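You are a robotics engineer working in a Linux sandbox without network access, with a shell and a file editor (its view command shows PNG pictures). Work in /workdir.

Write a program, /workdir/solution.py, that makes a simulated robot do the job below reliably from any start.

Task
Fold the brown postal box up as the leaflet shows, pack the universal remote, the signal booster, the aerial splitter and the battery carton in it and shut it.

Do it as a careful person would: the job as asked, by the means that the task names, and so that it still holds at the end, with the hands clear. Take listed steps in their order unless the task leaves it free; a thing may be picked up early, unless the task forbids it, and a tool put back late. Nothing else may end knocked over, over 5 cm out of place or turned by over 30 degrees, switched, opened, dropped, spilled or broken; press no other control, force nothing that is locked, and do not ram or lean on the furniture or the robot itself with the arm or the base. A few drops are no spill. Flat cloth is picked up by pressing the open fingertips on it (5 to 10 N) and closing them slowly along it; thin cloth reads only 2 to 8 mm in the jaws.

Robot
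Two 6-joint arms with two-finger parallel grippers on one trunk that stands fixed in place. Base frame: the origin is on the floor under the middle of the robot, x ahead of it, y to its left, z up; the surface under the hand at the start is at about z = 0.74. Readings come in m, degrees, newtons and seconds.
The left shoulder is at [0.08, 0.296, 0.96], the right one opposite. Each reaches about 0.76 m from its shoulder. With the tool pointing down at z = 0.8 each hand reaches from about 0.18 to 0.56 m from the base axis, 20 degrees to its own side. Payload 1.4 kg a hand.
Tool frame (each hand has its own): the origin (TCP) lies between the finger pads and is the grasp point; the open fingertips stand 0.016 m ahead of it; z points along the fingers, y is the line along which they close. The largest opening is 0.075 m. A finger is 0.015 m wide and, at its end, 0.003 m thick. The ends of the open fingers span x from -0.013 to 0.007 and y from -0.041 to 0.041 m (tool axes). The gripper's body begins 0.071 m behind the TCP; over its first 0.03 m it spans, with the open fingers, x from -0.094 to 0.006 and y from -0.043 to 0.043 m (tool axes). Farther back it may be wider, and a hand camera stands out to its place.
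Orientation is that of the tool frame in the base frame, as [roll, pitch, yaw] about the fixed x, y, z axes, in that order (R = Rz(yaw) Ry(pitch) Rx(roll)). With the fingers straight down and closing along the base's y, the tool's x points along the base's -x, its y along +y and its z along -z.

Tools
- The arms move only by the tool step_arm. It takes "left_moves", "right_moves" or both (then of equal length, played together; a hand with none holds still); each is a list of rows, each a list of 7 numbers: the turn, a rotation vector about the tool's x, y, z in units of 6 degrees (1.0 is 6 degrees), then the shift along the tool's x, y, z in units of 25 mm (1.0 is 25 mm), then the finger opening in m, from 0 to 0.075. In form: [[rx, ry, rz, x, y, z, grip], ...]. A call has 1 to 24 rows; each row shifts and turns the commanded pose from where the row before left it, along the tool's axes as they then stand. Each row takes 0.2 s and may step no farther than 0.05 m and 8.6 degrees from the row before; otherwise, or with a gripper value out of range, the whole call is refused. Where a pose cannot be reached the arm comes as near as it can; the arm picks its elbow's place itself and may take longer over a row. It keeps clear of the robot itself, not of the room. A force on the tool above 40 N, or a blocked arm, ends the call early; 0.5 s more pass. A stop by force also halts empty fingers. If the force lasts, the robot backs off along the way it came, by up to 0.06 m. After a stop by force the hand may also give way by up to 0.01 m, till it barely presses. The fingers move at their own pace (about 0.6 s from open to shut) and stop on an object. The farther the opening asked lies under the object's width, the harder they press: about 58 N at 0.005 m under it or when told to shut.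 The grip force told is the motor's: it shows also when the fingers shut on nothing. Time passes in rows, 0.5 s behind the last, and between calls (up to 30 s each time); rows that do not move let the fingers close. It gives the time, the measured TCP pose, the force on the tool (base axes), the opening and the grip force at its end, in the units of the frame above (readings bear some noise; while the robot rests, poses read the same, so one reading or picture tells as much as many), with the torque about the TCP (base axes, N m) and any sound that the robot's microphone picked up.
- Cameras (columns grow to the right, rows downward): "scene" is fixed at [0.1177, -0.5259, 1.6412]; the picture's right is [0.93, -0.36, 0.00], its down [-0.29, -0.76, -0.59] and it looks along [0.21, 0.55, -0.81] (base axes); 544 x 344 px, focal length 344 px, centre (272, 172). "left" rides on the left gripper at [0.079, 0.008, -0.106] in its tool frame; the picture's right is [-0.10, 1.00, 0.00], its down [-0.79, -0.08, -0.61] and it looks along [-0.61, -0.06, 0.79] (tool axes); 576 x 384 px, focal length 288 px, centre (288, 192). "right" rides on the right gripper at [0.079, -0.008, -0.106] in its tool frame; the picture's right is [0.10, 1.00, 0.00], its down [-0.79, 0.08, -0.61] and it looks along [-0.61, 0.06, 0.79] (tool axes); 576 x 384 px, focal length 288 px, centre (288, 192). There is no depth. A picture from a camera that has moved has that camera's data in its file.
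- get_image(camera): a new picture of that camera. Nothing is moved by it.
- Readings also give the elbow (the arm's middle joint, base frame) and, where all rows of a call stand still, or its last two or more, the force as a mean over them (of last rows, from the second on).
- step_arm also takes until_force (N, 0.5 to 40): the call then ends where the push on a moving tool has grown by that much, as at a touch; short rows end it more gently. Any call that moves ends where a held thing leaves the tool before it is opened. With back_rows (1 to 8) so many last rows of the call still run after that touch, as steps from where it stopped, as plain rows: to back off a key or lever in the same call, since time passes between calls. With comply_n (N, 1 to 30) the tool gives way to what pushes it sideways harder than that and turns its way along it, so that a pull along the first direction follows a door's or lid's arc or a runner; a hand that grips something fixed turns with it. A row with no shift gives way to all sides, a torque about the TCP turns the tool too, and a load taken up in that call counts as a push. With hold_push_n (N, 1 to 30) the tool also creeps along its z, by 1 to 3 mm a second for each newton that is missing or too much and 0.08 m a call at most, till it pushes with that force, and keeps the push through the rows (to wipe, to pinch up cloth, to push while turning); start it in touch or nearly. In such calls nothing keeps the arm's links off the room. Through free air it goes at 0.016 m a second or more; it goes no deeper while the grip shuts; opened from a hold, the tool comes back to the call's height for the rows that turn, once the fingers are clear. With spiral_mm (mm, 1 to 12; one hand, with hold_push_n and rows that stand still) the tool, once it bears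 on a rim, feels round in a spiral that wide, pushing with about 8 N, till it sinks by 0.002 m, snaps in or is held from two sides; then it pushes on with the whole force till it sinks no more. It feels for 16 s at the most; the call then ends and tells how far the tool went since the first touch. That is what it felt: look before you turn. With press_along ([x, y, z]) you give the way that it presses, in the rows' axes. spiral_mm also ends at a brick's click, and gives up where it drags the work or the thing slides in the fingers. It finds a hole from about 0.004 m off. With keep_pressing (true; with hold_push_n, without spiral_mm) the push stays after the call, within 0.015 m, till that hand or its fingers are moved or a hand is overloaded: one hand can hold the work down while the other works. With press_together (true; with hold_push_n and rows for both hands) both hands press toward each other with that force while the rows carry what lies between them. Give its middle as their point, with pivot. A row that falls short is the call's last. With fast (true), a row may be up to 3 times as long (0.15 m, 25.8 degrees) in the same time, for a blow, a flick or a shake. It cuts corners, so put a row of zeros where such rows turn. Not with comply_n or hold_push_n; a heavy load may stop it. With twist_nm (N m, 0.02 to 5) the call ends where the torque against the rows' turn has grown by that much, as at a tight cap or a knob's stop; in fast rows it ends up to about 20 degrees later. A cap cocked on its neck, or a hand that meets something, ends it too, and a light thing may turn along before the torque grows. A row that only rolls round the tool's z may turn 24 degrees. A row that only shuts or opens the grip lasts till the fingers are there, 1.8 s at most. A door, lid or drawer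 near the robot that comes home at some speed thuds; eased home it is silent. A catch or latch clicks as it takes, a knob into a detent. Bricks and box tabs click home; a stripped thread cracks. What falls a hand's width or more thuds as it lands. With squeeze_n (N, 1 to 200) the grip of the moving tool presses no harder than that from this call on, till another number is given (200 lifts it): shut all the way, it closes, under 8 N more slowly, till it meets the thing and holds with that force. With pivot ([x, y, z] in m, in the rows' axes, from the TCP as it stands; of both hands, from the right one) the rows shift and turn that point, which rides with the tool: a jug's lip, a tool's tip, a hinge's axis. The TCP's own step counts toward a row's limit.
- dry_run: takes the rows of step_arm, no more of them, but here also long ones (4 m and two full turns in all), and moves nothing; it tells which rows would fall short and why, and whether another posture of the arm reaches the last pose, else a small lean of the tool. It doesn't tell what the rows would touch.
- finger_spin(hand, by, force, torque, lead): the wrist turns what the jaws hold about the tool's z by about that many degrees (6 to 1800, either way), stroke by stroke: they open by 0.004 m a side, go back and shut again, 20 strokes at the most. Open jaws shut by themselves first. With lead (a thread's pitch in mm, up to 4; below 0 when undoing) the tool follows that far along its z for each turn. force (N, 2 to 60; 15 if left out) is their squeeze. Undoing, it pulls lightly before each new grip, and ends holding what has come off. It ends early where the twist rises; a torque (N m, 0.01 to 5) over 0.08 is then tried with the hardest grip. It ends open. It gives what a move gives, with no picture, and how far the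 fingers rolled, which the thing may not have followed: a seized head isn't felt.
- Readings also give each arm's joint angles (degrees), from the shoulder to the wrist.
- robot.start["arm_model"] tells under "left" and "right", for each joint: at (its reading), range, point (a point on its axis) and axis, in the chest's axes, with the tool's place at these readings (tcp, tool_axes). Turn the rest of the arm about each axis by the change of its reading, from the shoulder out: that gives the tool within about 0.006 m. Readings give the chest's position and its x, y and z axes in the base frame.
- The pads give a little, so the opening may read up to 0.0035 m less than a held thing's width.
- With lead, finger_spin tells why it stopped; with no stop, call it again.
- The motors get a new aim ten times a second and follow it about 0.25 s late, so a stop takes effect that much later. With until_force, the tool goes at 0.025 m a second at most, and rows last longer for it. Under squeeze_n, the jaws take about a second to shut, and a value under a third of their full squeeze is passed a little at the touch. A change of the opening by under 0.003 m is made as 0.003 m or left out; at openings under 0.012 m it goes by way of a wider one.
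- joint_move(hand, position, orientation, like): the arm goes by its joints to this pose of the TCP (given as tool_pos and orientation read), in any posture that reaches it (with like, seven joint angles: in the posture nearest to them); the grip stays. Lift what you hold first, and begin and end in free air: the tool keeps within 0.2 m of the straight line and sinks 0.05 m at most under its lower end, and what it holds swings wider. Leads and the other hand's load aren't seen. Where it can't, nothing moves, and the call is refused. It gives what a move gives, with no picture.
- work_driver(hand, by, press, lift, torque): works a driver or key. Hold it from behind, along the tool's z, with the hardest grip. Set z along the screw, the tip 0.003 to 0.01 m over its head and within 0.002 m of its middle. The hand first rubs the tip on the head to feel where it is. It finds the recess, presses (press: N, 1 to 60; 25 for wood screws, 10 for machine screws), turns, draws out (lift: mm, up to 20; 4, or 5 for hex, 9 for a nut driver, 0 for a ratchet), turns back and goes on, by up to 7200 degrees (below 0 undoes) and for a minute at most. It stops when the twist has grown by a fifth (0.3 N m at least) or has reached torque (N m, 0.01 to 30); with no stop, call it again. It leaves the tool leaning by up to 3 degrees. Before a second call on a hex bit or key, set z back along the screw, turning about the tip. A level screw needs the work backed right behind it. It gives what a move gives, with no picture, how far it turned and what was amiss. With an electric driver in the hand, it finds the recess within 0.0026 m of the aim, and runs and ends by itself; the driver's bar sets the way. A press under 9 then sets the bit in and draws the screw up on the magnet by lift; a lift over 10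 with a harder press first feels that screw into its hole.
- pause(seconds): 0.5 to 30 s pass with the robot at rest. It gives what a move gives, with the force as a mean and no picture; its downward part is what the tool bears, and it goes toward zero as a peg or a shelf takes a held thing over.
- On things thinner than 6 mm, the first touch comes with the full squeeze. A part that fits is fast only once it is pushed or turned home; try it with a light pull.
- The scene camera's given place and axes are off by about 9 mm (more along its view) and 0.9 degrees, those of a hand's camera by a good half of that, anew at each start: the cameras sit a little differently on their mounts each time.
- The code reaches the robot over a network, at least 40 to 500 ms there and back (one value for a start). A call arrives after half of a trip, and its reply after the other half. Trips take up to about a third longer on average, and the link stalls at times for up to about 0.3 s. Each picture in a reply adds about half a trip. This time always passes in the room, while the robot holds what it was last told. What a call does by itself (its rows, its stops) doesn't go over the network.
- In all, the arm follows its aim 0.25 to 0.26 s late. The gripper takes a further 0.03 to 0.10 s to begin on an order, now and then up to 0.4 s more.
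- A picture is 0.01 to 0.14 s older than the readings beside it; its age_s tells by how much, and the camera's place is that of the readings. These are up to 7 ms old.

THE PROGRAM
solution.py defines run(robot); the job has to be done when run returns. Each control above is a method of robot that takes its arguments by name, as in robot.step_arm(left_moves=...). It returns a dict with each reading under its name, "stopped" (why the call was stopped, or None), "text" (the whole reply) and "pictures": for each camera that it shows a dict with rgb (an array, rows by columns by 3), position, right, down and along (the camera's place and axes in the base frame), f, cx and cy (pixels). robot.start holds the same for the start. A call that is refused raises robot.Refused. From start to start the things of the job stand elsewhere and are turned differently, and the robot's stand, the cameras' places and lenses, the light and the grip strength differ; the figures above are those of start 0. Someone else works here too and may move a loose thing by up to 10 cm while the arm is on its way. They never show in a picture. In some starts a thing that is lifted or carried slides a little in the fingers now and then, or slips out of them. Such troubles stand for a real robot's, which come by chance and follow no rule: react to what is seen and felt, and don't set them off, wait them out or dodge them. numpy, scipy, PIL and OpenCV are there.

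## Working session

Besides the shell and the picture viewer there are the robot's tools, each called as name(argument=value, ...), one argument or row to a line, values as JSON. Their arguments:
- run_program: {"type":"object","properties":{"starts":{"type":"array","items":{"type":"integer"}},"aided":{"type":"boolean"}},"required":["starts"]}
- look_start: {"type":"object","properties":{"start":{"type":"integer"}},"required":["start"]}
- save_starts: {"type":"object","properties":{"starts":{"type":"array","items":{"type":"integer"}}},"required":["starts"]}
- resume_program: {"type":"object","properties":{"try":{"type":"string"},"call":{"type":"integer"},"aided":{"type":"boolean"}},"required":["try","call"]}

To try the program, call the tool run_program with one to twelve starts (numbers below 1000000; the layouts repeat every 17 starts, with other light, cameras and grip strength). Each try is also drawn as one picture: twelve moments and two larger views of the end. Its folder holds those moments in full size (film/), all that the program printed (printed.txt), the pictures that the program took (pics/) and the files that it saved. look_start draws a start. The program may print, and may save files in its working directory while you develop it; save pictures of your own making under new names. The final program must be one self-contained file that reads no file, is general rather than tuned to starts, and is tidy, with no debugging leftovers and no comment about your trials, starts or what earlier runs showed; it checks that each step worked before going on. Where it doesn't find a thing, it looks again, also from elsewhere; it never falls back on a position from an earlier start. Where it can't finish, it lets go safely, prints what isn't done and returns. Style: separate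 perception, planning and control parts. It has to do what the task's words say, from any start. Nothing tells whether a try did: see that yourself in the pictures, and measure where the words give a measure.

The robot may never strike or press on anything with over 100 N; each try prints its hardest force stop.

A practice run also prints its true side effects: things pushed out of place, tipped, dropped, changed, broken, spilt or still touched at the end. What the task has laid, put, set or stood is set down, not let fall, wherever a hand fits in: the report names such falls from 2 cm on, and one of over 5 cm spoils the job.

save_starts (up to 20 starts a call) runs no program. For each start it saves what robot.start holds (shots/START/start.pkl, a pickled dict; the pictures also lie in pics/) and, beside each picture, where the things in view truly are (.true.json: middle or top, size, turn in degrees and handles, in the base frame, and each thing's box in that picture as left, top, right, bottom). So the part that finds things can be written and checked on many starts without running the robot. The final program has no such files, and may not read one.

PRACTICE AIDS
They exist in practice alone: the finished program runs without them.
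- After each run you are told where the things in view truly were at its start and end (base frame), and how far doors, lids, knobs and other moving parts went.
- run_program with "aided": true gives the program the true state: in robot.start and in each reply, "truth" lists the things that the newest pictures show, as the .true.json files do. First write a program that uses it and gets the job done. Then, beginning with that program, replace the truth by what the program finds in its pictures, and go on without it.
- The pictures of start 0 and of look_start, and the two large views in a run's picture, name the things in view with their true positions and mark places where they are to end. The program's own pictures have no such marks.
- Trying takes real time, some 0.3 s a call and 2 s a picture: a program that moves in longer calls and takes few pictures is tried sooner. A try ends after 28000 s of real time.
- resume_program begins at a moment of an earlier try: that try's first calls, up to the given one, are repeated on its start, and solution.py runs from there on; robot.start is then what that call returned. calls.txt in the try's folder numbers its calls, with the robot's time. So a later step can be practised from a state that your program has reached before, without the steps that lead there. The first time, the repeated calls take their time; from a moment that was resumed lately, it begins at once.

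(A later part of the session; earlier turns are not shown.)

```bash
cd /workdir; ls; ls dev tmp runs; wc -l dev/*.py
```

```text
dev
pics
runs
shots
solution.py
start0
tmp
dev:
__pycache__
bench.py
boxmodel.py
ctl.py
dbg.py
exp.py
kin.py
ops.py
rig.py
see.py

runs:
002_start0
003_start0
004_start0
005_start0
006_start0
007_start0
008_start0
009_start0
010_start0
011_start0
012_start0
013_start0
014_start0
015_start0
016_start0
017_start0
018_start0
019_start0
020_start0
021_start0
022_start0
023_start0
024_start0
025_start0
026_start0
027_start0
028_start0
029_start0
030_start0

tmp:
M0.pkl
a.png
b.png
crop.py
fing.py
fing2.py
fit0.pkl
fit0.py
fit1.pkl
fit1.py
fit2.py
flex.py
l10.png
l12.png
l14.png
l18.png
l20.png
l23.png
l25.png
l31.png
l34.png
l36.png
l43.png
l45.png
l48.png
l50.png
l56.png
l59.png
l6.png
l61.png
l68.png
l70.png
l73.png
l75.png
l8.png
l81.png
l84.png
l86.png
leaf1.png
leaf15.png
leaf16.png
leaf3.png
m.png
mont.py
ortho.py
ortho2.py
state_a.pkl
state_b.pkl
state_c.pkl
state_d.pkl
state_e.pkl
state_f.pkl
state_g.pkl
state_h.pkl
state_i.pkl
stiff.py
t.py
tips.py
   66 dev/bench.py
   59 dev/boxmodel.py
   73 dev/ctl.py
   19 dev/dbg.py
  105 dev/exp.py
   69 dev/kin.py
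  219 dev/ops.py
  127 dev/rig.py
  121 dev/see.py
  858 total
```

```bash
cd /workdir; cat dev/kin.py dev/boxmodel.py dev/rig.py
```

```text
import numpy as np
from scipy.spatial.transform import Rotation as Rot

EX, EY, EZ = np.eye(3)

def rpy(a): return Rot.from_euler('xyz', a, degrees=True).as_matrix()
def to_rpy(R): return Rot.from_matrix(R).as_euler('xyz', degrees=True)
def rotv(v): return Rot.from_rotvec(v).as_matrix()
def logr(R): return Rot.from_matrix(R).as_rotvec()
def rot(axis, deg): return rotv(np.asarray(axis, float) * np.radians(deg))
def unit(v):
    v = np.asarray(v, float); return v / np.linalg.norm(v)
def frame(z, x):
    z = unit(z); x = np.asarray(x, float); x = unit(x - z * (x @ z)); return np.c_[x, np.cross(z, x), z]
def pose(p, R):
    T = np.eye(4); T[:3, :3] = R; T[:3, 3] = p; return T
def inv(T): return pose(-T[:3, :3].T @ T[:3, 3], T[:3, :3].T)
def apply(T, p): return np.asarray(p, float) @ T[:3, :3].T + T[:3, 3]

SIDE = {'left': 1.0, 'right': -1.0}
UPPER, FORE, FORE_BEND, WRIST, HAND, HAND_OFF = 0.264, 0.2523, 13.76, 0.074, 0.167, 0.044
LIMITS = np.array([[-148, 173], [-88, 118], [2, 175], [-88, 88], [2, 178], [-118, 118]], float)

def links(hand, q):
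    """Shoulder, elbow, wrist pitch and wrist yaw points and the tool pose for six joint angles."""
    s = SIDE[hand]
    B = rot(EZ, -s * q[0])
    shoulder = np.array([0.06, 0.3 * s, 0.96]) + 0.02 * B[:, 0]
    elbow = shoulder + UPPER * (B @ rot(EY, q[1]))[:, 2]
    wrist = elbow + FORE * (B @ rot(EY, q[1] + q[2] - FORE_BEND))[:, 2]
    P = B @ rot(EY, q[1] + q[2] + q[3])
    knuckle = wrist + WRIST * P[:, 2]
    R = P @ rot(EX, -s * (q[4] - 90)) @ rot(EZ, -s * q[5])
    return shoulder, elbow, wrist, knuckle, pose(knuckle + HAND * R[:, 2] + HAND_OFF * R[:, 0], R)

def fk(hand, q): return links(hand, q)[4]

def ik(hand, T):
    s = SIDE[hand]; R = T[:3, :3]
    k = T[:3, 3] - HAND * R[:, 2] - HAND_OFF * R[:, 0] - [0.06, 0.3 * s, 0.96]
    az = np.degrees(np.arctan2(k[1], k[0]))
    L = rot(EZ, -az) @ R
    z = L[:, 2]
    side = -np.degrees(np.arcsin(np.clip(z[1], -1, 1)))
    pitch = np.degrees(np.arctan2(z[0], z[2])) % 360
    M = (rot(EY, pitch) @ rot(EX, side)).T @ L
    roll = np.degrees(np.arctan2(M[1, 0], M[0, 0]))
    r = np.hypot(k[0], k[1]) - 0.02 - WRIST * np.sin(np.radians(pitch))
    h = k[2] - WRIST * np.cos(np.radians(pitch))
    c = (r * r + h * h - UPPER ** 2 - FORE ** 2) / (2 * UPPER * FORE)
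    if abs(c) > 1: return None
    bend = np.arccos(c)
    lean = np.degrees(np.arctan2(r, h) - np.arctan2(FORE * np.sin(bend), UPPER + FORE * np.cos(bend)))
    elbow = np.degrees(bend) + FORE_BEND
    return np.array([-s * az, lean, elbow, pitch - lean - elbow, 90 - s * side, -s * roll])

def margin(hand, T):
    q = ik(hand, T)
    if q is None: return -99.0
    m = np.minimum(q - LIMITS[:, 0], LIMITS[:, 1] - q)
    m[2] = min(m[2], q[2] - FORE_BEND - 15)
    return m.min()

def jacobian(hand, q):
    T = fk(hand, q); J = np.zeros((6, 6))
    for i in range(6):
        U = fk(hand, q + 1e-3 * np.eye(6)[i])
        J[:, i] = np.r_[U[:3, 3] - T[:3, 3], logr(U[:3, :3] @ T[:3, :3].T)] / np.radians(1e-3)
    return J
from kin import *

MM = 0.001
CARD = 3.0          # thickness of the card, mm


def _both(half):
    """A panel's outline from the half of it that has x > 0."""
    return list(half) + [(-x, y) for x, y in reversed(half)]


def _panels():
    """name: (parent, point on the crease, crease axis, outline), in mm on the flat blank, whose y points to the lid."""
    panels = {
        'base': (None, (0, 0), EX, _both([(103, -81.7), (103, 81.6)])),
        'front': ('base', (0, -81.7), -EX, _both([(103, -130.7), (103, -81.7)])),
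        'rim': ('front', (0, -130.7), -EX, _both([(99, -137.5), (99, -130.7)])),
        'inner': ('rim', (0, -137.5), -EX, _both([(39, -185.3), (41, -188.3), (71, -188.3), (73, -185.3),
                                                  (96.1, -185.3), (98.9, -137.5)])),
        'back': ('base', (0, 81.6), EX, _both([(103, 81.6), (103, 130.6)])),
        'lid': ('back', (0, 130.6), EX, _both([(96.8, 130.6), (96.8, 283.5)])),
        'flap': ('lid', (0, 283.5), EX, _both([(92.7, 283.5), (80.8, 325)])),
    }
    for s, tag in ((1, '+'), (-1, '-')):
        def flip(points):
            return [(s * x, y) for x, y in points][::s]
        panels['side' + tag] = ('base', (s * 101.5, 0), -s * EY,
                                flip([(101.5, -78.3), (150.8, -78.3), (150.8, 78.3), (101.5, 78.3)]))
        panels['front ear' + tag] = ('side' + tag, (0, -78.3), -EX,
                                     flip([(104, -139), (138.6, -139), (148.8, -118.7), (148.8, -78.3), (104, -78.3)]))
        panels['back ear' + tag] = ('side' + tag, (0, 78.3), EX,
                                    flip([(104, 78.3), (149, 78.3), (149, 114.6), (138.9, 134.8), (104, 134.7)]))
        panels['wing' + tag] = ('lid', (s * 96.8, 0), -s * EY,
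                                flip([(96.8, 136), (112.6, 142.6), (125.5, 157.7), (138.4, 181.7), (138.4, 261.5),
                                      (96.8, 278.2)]))
    return {n: (p, np.array([*c, CARD / 2]) * MM, a, np.array(o, float) * MM) for n, (p, c, a, o) in panels.items()}


PANELS = _panels()
NAMES = list(PANELS)
FLAT = {name: 0.0 for name in NAMES}


def panel_poses(folds):
    """Where each panel's flat coordinates lie in the box frame, for the given fold angles."""
    poses = {}
    for name, (parent, point, axis, _) in PANELS.items():
        R = rot(axis, folds[name])
        poses[name] = poses[parent] @ pose(point - R @ point, R) if parent else np.eye(4)
    return poses


def within(outline, p):
    """Which of the points p lie in the polygon."""
    a, b = outline, np.roll(outline, -1, 0)
    x, y = p[..., 0, None], p[..., 1, None]
    crosses = (a[:, 1] > y) != (b[:, 1] > y)
    at = a[:, 0] + (y - a[:, 1]) * (b[:, 0] - a[:, 0]) / np.where(a[:, 1] == b[:, 1], 1, b[:, 1] - a[:, 1])
    return (crosses & (x < at)).sum(-1) % 2 == 1
from see import *
import pickle, re
HANDS = ('left', 'right')
OPEN = 0.075
SERVO = np.array([300, 300, 300, 15, 15, 6.0])      # joint stiffness, N m per radian
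TIP = np.array([0, 0, 0.016])


def blend(A, B, t):
    return pose(A[:3, 3] + t * (B[:3, 3] - A[:3, 3]), A[:3, :3] @ rotv(t * logr(A[:3, :3].T @ B[:3, :3])))


def gap(A, B):
    return np.linalg.norm(A[:3, 3] - B[:3, 3]), np.degrees(np.linalg.norm(logr(A[:3, :3].T @ B[:3, :3])))


class Trouble(Exception):
    pass


class Aim:
    """A wanted tool pose in the base frame, with the opening and the force that a point of the tool is to exert."""

    def __init__(self, T, grip=None, force=(0, 0, 0), point=TIP):
        self.T, self.grip, self.force, self.point = T, grip, np.array(force, float), np.array(point, float)


class Arm:
    def __init__(self, name, reading):
        self.name = name
        self.offsets = np.zeros(6)
        self.mount = None
        self.lift, self.twist = 0.0, np.eye(3)
        self.update(reading)
        self.cmd = self.read
        self.grip = self.opening if self.opening > 0.006 else 0.0
        self.grip = min(self.grip, OPEN)

    def update(self, reading):
        get = lambda key: reading[f'{self.name}_{key}']
        self.read = pose(get('tool_pos'), rpy(get('orientation')))
        self.joints = ik(self.name, self.read)
        if self.joints is None:
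            self.joints = np.delete(get('joint angles'), 2)
        self.opening, self.squeeze = get('opening'), get('grasp_force')
        self.force = np.array(reading.get(f'{self.name}_mean force', get('wrist_force')))

    def modelled(self):
        return fk(self.name, self.joints + self.offsets)

    def pose(self):
        T = self.modelled()
        return pose(T[:3, 3] + self.lift * EZ, self.twist @ T[:3, :3])

    def command(self, aim):
        T = pose(aim.T[:3, 3] - self.lift * EZ, self.twist.T @ aim.T[:3, :3])
        q = ik(self.name, T)
        if q is None:
            raise Trouble(f'the {self.name} arm cannot reach {T[:3, 3].round(3)}')
        if margin(self.name, T) < 0: print('LIMIT', self.name, q.round())
        torque = jacobian(self.name, q).T @ np.r_[aim.force, np.cross(T[:3, :3] @ aim.point, aim.force)]
        return fk(self.name, q - self.offsets + np.degrees(torque / SERVO))


class Rig:
    def __init__(self, robot):
        self.robot = robot
        self.reading = robot.start
        self.arms = {name: Arm(name, robot.start) for name in HANDS}

    def note(self, reading):
        self.reading = reading
        for arm in self.arms.values():
            arm.update(reading)

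    def send(self, tracks, **options):
        """Plays {arm: [(commanded pose, opening), ...]}, one row each; returns why it was stopped, if it was."""
        count = max(len(track) for track in tracks.values())
        tracks = {arm: track + track[-1:] * (count - len(track)) for arm, track in tracks.items()}
        start = 0
        while start < count:
            rows = {}
            for arm, track in tracks.items():
                rows[arm.name + '_moves'] = []
                for T, grip in track[start:start + 24]:
                    distance, angle = gap(arm.cmd, T)
                    T = blend(arm.cmd, T, 1 / max(1, distance / 0.049, angle / 8.5))
                    D = inv(arm.cmd) @ T
                    arm.cmd, arm.grip = T, float(np.clip(grip, 0, OPEN))
                    rows[arm.name + '_moves'].append([*map(float, np.degrees(logr(D[:3, :3])) / 6), *map(float, D[:3, 3] / 0.025), arm.grip])
            self.note(self.robot.step_arm(**rows, **options))
            if 'out of reach' in self.reading['text']:
                raise Trouble('fell short')
            stopped = self.reading['stopped']
            if not stopped:
                start += 24
                continue
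            for arm in self.arms.values():
                tracks.setdefault(arm, [(arm.cmd, arm.grip)] * count)
                arm.cmd = arm.read
            if 'held thing' not in stopped:
                return stopped
            start += int(re.search(r'row (\d+)', stopped).group(1)) - 1 or 1
            start = min(start, count - 1)
        return None

    def track(self, arm, aims, step, turn, by_joints):
        rows, last, grip = [], arm.cmd, arm.grip
        for aim in aims if isinstance(aims, list) else [aims]:
            T, before, grip = arm.command(aim), grip, grip if aim.grip is None else aim.grip
            a, b = ik(arm.name, last), ik(arm.name, T)
            for count in range(1, 200):
                ts = np.arange(count + 1) / count
                way = [fk(arm.name, a + t * (b - a)) if by_joints else blend(last, T, t) for t in ts]
                if all(d <= step and angle <= turn for d, angle in map(gap, way, way[1:])):
                    break
            rows += [(P, before + t * (grip - before) if grip else 0) for P, t in zip(way[1:], ts[1:])]
            last = T
        return rows

    def move(self, plans, step=0.03, turn=8.0, rest=0, by_joints=False, **options):
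        tracks = {arm: self.track(arm, aims, step, turn, by_joints) for arm, aims in plans.items()}
        return self.send({arm: rows + rows[-1:] * rest for arm, rows in tracks.items()}, **options)

    def picture(self, camera):
        self.shot = self.robot.get_image(camera=camera)
        return self.shot['pictures'][camera]
```

```bash
cd /workdir; cat dev/ops.py
```

```text
from rig import *

def vec(x=0.0, y=0.0, z=0.0): return np.array([x, y, z], float)

def tool(x, toward=None, tilt=0.0):
    """Fingers down with the tool's x along x, then tilted so that they point that much toward a level direction."""
    R = frame(-EZ, x)
    return R if toward is None else rot(np.cross(-EZ, unit(toward)), tilt) @ R

def pad(R, facing, opening=OPEN):
    """The end of the finger whose pad faces that way, in the tool frame."""
    return vec(0, -np.sign(R[:, 1] @ facing) * opening / 2, 0.016)

def _finger():
    points = []
    for up in np.arange(0, 62, 2.0):
        thick = np.interp(up, [0, 16, 36, 61], [3, 5, 11, 25])
        for x in np.linspace(-6 - up, 6.5, 7 + int(up / 2)):
            points += [(x, 0, 16 - up), (x, np.interp(x, [-6 - up, -6], [3, thick]), 16 - up)]
    return np.array(points) * MM

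FINGER = _finger()

def finger(point):
    """The surface of the finger that ends at that point of the tool frame; of both, where they are shut."""
    sides = [np.sign(point[1])] if point[1] else [1, -1]
    return np.vstack([FINGER * [1, side, 1] + [0, point[1], 0] for side in sides])

def against(name, folds, spot, R, point):
    """Where the finger's end is when it touches the panel's outer face near a spot of the flat blank; and the face's inward normal."""
    T = panel_poses(folds)[name]
    surface = (finger(point) - point) @ (T[:3, :3].T @ R).T + vec(*spot) * MM
    depth = surface[within(PANELS[name][3], surface[:, :2]), 2].max()
    return apply(T, vec(*spot) * MM - depth * EZ) / MM, T[:3, 2]

def rise(w, arms, height=110):
    plans = {}
    for arm in arms:
        T = arm.pose(); T[2, 3] = max(T[2, 3], w.box[2, 3] + height * MM)
        plans[arm] = Aim(T)
    w.move(plans)

def park(w, arm):
    s = SIDE[arm.name]
    return Aim(pose([0.30, 0.33 * s, 0.93], tool(-EX)))

def hold(w, arm, p, R, push=20, force=(0, 0, 0)):
    w.move({arm: w.aim(p + vec(z=75), R, grip=0)}, step=0.045, by_joints=True)
    w.move({arm: [w.aim(p + vec(z=12), R)]})
    w.move({arm: [w.aim(p + vec(z=3), R), w.aim(p + vec(z=3), R, force=vec(z=-push) + force)]}, step=0.006)

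def unhold(w, arm, p, R, height=80):
    w.move({arm: [w.aim(p + vec(z=3), R), w.aim(p + vec(z=12), R)]}, step=0.01)
    w.move({arm: w.aim(p + vec(z=height), R)})

def pick_up_edge(w, arm, name, edge, inward, along, squeeze=15, push=29, top=24):
    R = lambda roll: tool(along, -inward, roll)
    inner = lambda opening: pad(R(0), -inward, opening + 0.003)
    def at(roll, opening, grip, push, z=3, d=74):
        return w.aim(edge + inward * d + vec(z=z), R(roll), inner(opening * MM), grip * MM, vec(z=-push))
    w.move({arm: at(-3, 75, 75, 0, 75)}, step=0.045, by_joints=True)
    for z in (16, 10):
        w.move({arm: at(-3, 75, 75, 0, z)}, rest=2)
        w.look(arm)
    w.move({arm: [at(-3, 75, 75, 0), at(-4, 75, 75, push)]}, step=0.004)
    rows = [(-3.4, 73, 72), (-2.8, 71, 69), (-2.2, 70, 66), (-1.6, 70, 63), (-1, 70, 60), (0, 70, 57), (2, 70, 0), (5, 69, 0)]
    rows += [(roll, 69 - roll ** 2 / 150, 0) for roll in np.linspace(5, top, int(top / 4.5))[1:]]
    w.move({arm: [at(roll, opening, grip, push, d=72) for roll, opening, grip in rows]}, squeeze_n=squeeze)
    w.tell('rolled', arm, inner(arm.opening), [name])
    w.move({arm: [at(top, 70, 75, push / 2, d=70), at(top, 75, 75, 0, d=70), at(top - 5, 75, 75, 0, 12, 68), at(0, 75, 75, 0, 30, 66)]}, rest=1, squeeze_n=200)
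    w.tell('let go', arm, inner(OPEN), [name], True)

def cs(deg): return np.cos(np.radians(deg)), np.sin(np.radians(deg))

def raise_panel(w, arm, name, hinge, inward, depth, R, angle, last_push=7, wait=10):
    point = pad(R, inward)
    start = w.folds[name]
    spot = (hinge - inward * (depth - 11))[:2]
    hinge = hinge + vec(z=1.5)
    def beside(a, overlap, back=0.0, push=0.0):
        c, s = cs(a)
        return w.aim(hinge - inward * (depth * c + 1.5 * s + back) + vec(z=max(depth * s - overlap, 0.5)), R, point, OPEN, inward * push)
    def on(a, push, back=0.0):
        p, n = against(name, {**w.folds, name: a}, spot, R, point)
        return w.aim(p - back * n, R, point, OPEN, n * push)
    w.move({arm: beside(start, 0, 9)}, rest=2); w.look(arm)
    overlap = min(14, depth * cs(start)[1] - 1)
    path = [beside(start, overlap, 6), beside(start, overlap, 0, 4)]
    path += [beside(a, np.interp(a, [start, start + 40], [overlap, 14]), 0, 4) for a in np.arange(start + 7, 80, 9)]
    path += [on(a, np.interp(a, [90, 135, angle], [4, 6, last_push])) for a in np.linspace(90, angle, 8)]
    w.move({arm: path}, step=0.012, rest=wait)
    w.tell('pushed F%.0f' % arm.force[2], arm, point, [name])
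    w.move({arm: [on(a, 0, 3) for a in np.arange(angle - 10, 85, -15)] + [on(78, 0, 8)]}, step=0.015, rest=2)
    w.tell('free', arm, point, None, True)

def drag(w, spots, goal, push=14):
    """spots: {arm: (place, R)}"""
    w.move({arm: w.aim(p + vec(z=75), R, grip=0) for arm, (p, R) in spots.items()}, step=0.045, by_joints=True)
    w.move({arm: [w.aim(p + vec(z=12), R)] for arm, (p, R) in spots.items()})
    w.move({arm: [w.aim(p + vec(z=3), R), w.aim(p + vec(z=3), R, force=vec(z=-push))] for arm, (p, R) in spots.items()}, step=0.006)
    start = w.box; plans = {arm: [] for arm in spots}
    n = int(max(gap(start, goal)[0] / 0.012, gap(start, goal)[1] / 3)) + 1
    for k in range(1, n + 1):
        w.box = blend(start, goal, k / n)
        for arm, (p, R) in spots.items():
            way = apply(inv(w.box) @ blend(start, goal, k / n + 0.01), p * MM) - p * MM
            plans[arm].append(w.aim(p + vec(z=3), R, force=vec(z=-push) + 0.3 * push * unit(way)))
    w.move(plans, step=0.015, rest=1)
    for arm, (p, R) in spots.items():
        plans[arm] = plans[arm][-1]
        plans[arm].T[:2, 3] += 0.8 * (apply(goal, p * MM) - apply(arm.pose(), TIP))[:2]
    w.move(plans, rest=1)
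    w.move({arm: [w.aim(p + vec(z=3), R, force=vec(z=-push)), w.aim(p + vec(z=3), R), w.aim(p + vec(z=12), R)] for arm, (p, R) in spots.items()}, step=0.01)
    w.move({arm: w.aim(p + vec(z=90), R) for arm, (p, R) in spots.items()}, rest=1)

def fold_ear(w, arm, s, e, top=160):
    name = ('front ear' if e < 0 else 'back ear') + '+-'[s < 0]
    side = 'side' + name[-1]
    def at(a, up=0.0, push=0.0, opening=None):
        R = rot(EY, s * np.interp(a, [50, 150], [5, -14])) @ tool(e * EY, -e * EY, 38)
        opening = np.interp(a, [-30, 10, 70, 110], [0.065, 0.04, 0.03, 0.014]) if opening is None else opening
        point = pad(R, vec(-s), opening)
        p, n = against(name, {**w.folds, name: a}, (s * 116, e * 122), R, point)
        return w.aim(p + vec(z=up), R, point, opening, n * push)
    w.move({arm: at(-55, 60)}, step=0.045, by_joints=True, rest=2); w.look(arm)
    w.move({arm: [at(-55)] + [at(a, push=np.interp(a, [-40, 0, 160], [0, 1.5, 3])) for a in np.arange(-40, 100, 14)]}, step=0.015)
    w.tell('half', arm, TIP, [name, side])
    w.move({arm: [at(a, push=np.interp(a, [-40, 0, 160], [0, 1.5, 3])) for a in np.linspace(100, top, 6)]}, step=0.015, rest=3)
    w.tell('pushed', arm, TIP, [name, side])
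    w.move({arm: [at(top - back, up, 0, 0.014) for back, up in ((15, 5), (35, 12), (55, 25), (65, 70))]}, step=0.02, rest=2)
    w.tell('free', arm, TIP, [name, side], True)

def square_side(w, arm, s, e):
    name = 'side' + '+-'[s < 0]
    R = tool(e * EY, -e * EY, 30); point = pad(R, vec(-s), 0.04)
    def at(x, z, push=0.0):
        return w.aim(vec(s * x, e * 25, z), R, point, 0.04, vec(-s * push))
    w.move({arm: [at(122, 85), at(122, 33)]})
    w.move({arm: [at(108, 33), at(101, 33, 3)]}, step=0.008, rest=3)
    w.tell('squared', arm, point, [name])
    w.move({arm: [at(118, 33), at(118, 85)]}, rest=1)
    w.tell('free', arm, point, [name])

FRONT = ['front', 'rim', 'inner', 'front ear+', 'front ear-', 'side+', 'side-']

def front_aim(w, y, z, tilt, opening, force=(0, 0, 0)):
    R = tool(vec(-w.far), EY, tilt)
    return w.aim(vec(-12 * w.far, y, z), R, pad(R, -EY, opening * MM), opening * MM, force)

def rolling(w, a, opening, tilt=10, r=32):
    c, s = cs(a); off = np.interp(a, [0, 90], [5, 1.5])
    return front_aim(w, -79 + r * s - off * c, 53 + r * c + off * s, tilt, opening, vec(0, c, -s) * np.interp(a, [0, 40, 100, 130], [3, 5, 5, 2]))

def raise_front(w, arm):
    at = lambda *a: front_aim(w, *a)
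    def rising(a):
        c, s = cs(a)
        return at(-81.7 - 80 * c - 5 * s, 1.5 + 80 * s - 5 * c, np.interp(a, [30, 90], [45, 15]), 0, vec(0, s, c) * 2.5)
    w.move({arm: [at(-205, 30, 45, 0), at(-200, 8, 45, 0)]}, rest=2); w.look(arm)
    w.move({arm: [at(-195, 2, 45, 0), at(-175, 2, 45, 0)] + [rising(a) for a in np.arange(10, 91, 10)]}, step=0.015, rest=1)
    w.tell('up', arm, TIP, FRONT)
    w.move({arm: [rolling(w, a, o) for a, o in ((15, 0), (30, 20), (45, 35), (60, 45), (75, 50), (85, 52))]}, step=0.01, rest=1)
    w.tell('over', arm, TIP, FRONT)

def press_rim(w, arm):
    at = lambda *a: front_aim(w, *a)
    w.move({arm: [at(-50, 56, 20, 42, (0, 2, -6)), at(-58, 56, 27, 32, (0, 2, -8)), at(-68, 55, 33, 20, (0, 3, -12)), at(-70, 52.5, 33, 18, (0, 5, -22))]}, step=0.004, rest=6)
    w.tell('rim F%.0f' % arm.force[2], arm, TIP, FRONT)
    w.move({arm: [at(-68, 52, 33, 20, (0, 3, -12)), at(-58, 50, 27, 32, (0, 2, -8)), at(-48, 48, 17, 44, (0, 2, -6))]}, step=0.004)
    w.tell('out', arm, TIP, FRONT)

def tuck_inner(w, arm):
    at = lambda *a: front_aim(w, *a)
    w.move({arm: [at(-46, 50, 6, 41, (0, 0, -5)), at(-46, 40, 3, 39, (0, 0, -5))]}, step=0.004, rest=1)
    w.tell('down F%.0f' % arm.force[2], arm, TIP, FRONT)
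    if arm.force[2] > 25: raise Trouble('jam')
    w.move({arm: [at(-46, 25, 0, 38, (0, 0, -4)), at(-47, 10, 0, 36, (0, 0, -2))]}, step=0.005, rest=2)
    w.tell('near F%.0f' % arm.force[2], arm, TIP, FRONT)
    w.move({arm: [at(-55, 10, 0, 28), at(-61, 10, 0, 22)]}, step=0.003, rest=2)
    w.tell('tabs F%.0f' % arm.force[2], arm, TIP, FRONT)
    a = at(-73.4, 11, 0, 9.8); a.grip = 0
    w.move({arm: a}, step=0.003, rest=5)
    w.tell('clamp', arm, TIP, FRONT)
    for z, q in ((10, 20), (8, 12), (7, 7)):
        a = at(-73.4, z, 0, 9.8); a.grip = 0
        w.move({arm: a}, step=0.002, rest=6, squeeze_n=q)
        w.tell('drawn F%.0f g%.0f' % (arm.force[2], arm.squeeze), arm, TIP, FRONT[:3])
    w.move({arm: [at(-73.4, 11, 0, 9.8), at(-68, 12, 0, 22), at(-68, 62, 0, 22)]}, rest=1, squeeze_n=200)
    w.move({arm: [at(-76, 62, 0, 0), at(-76, 54, 0, 0), at(-76, 52, 0, 0, (0, 0, -12))]}, rest=2, step=0.005)
    w.tell('top F%.0f' % arm.force[2], arm, TIP, FRONT[:3])
    w.move({arm: at(-76, 52, 0, 0, (0, 0, -28))}, rest=3, step=0.004)
    w.tell('top F%.0f' % arm.force[2], arm, TIP, FRONT[:3])
    w.move({arm: [at(-76, 54, 0, 0), at(-76, 100, 0, 0)]}, rest=2)
    w.robot.pause(seconds=20)
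    w.tell('free', arm, TIP, None, True)

def press_top(w, arm):
    R = tool(-EY)
    at = lambda z, push=0: w.aim(vec(0, -76, z), R, force=vec(z=-push), grip=0)
    w.move({arm: [at(90), at(64)]}, rest=2, by_joints=True); w.look(arm)
    for push in (10, 20, 30):
        w.move({arm: [at(54), at(52, push)]} if push == 10 else {arm: at(52, push)}, step=0.004, rest=4)
        w.tell('top F%.0f' % arm.force[2], arm, TIP, FRONT[:3])
    w.move({arm: [at(54), at(100)]}, rest=1)
    w.tell('free', arm, TIP, FRONT, True)

def swing_lid(w, arm, top=48):
    s = -w.far; name = 'wing' + '+-'[s < 0]
    def at(a, grip, up=0):
        T = panel_poses({**w.folds, 'back': a, 'lid': 0})
        p = apply(T[name], vec(s * 112, 215, 1.5) * MM) / MM
        return w.aim(p + vec(z=up), tool(EY, -EY, 36 - a), TIP, grip)
    w.move({arm: at(0, 0.04, 50)}, step=0.045, by_joints=True, rest=2); w.look(arm)
    w.move({arm: [at(0, 0.04), at(0, 0)]}, rest=4)
    w.move({arm: [at(a, 0) for a in np.linspace(6, top, 8)]}, step=0.025, rest=3)
    w.tell('swung', arm, TIP, ['back', 'lid', name])
    w.move({arm: [at(a, 0) for a in np.linspace(top, 20, 5)] + [at(20, 0.04)]}, step=0.025, rest=3)
    w.move({arm: at(20, 0.04, 60)}, rest=1)
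    w.tell('free', arm, TIP, ['back', 'lid', name])
```

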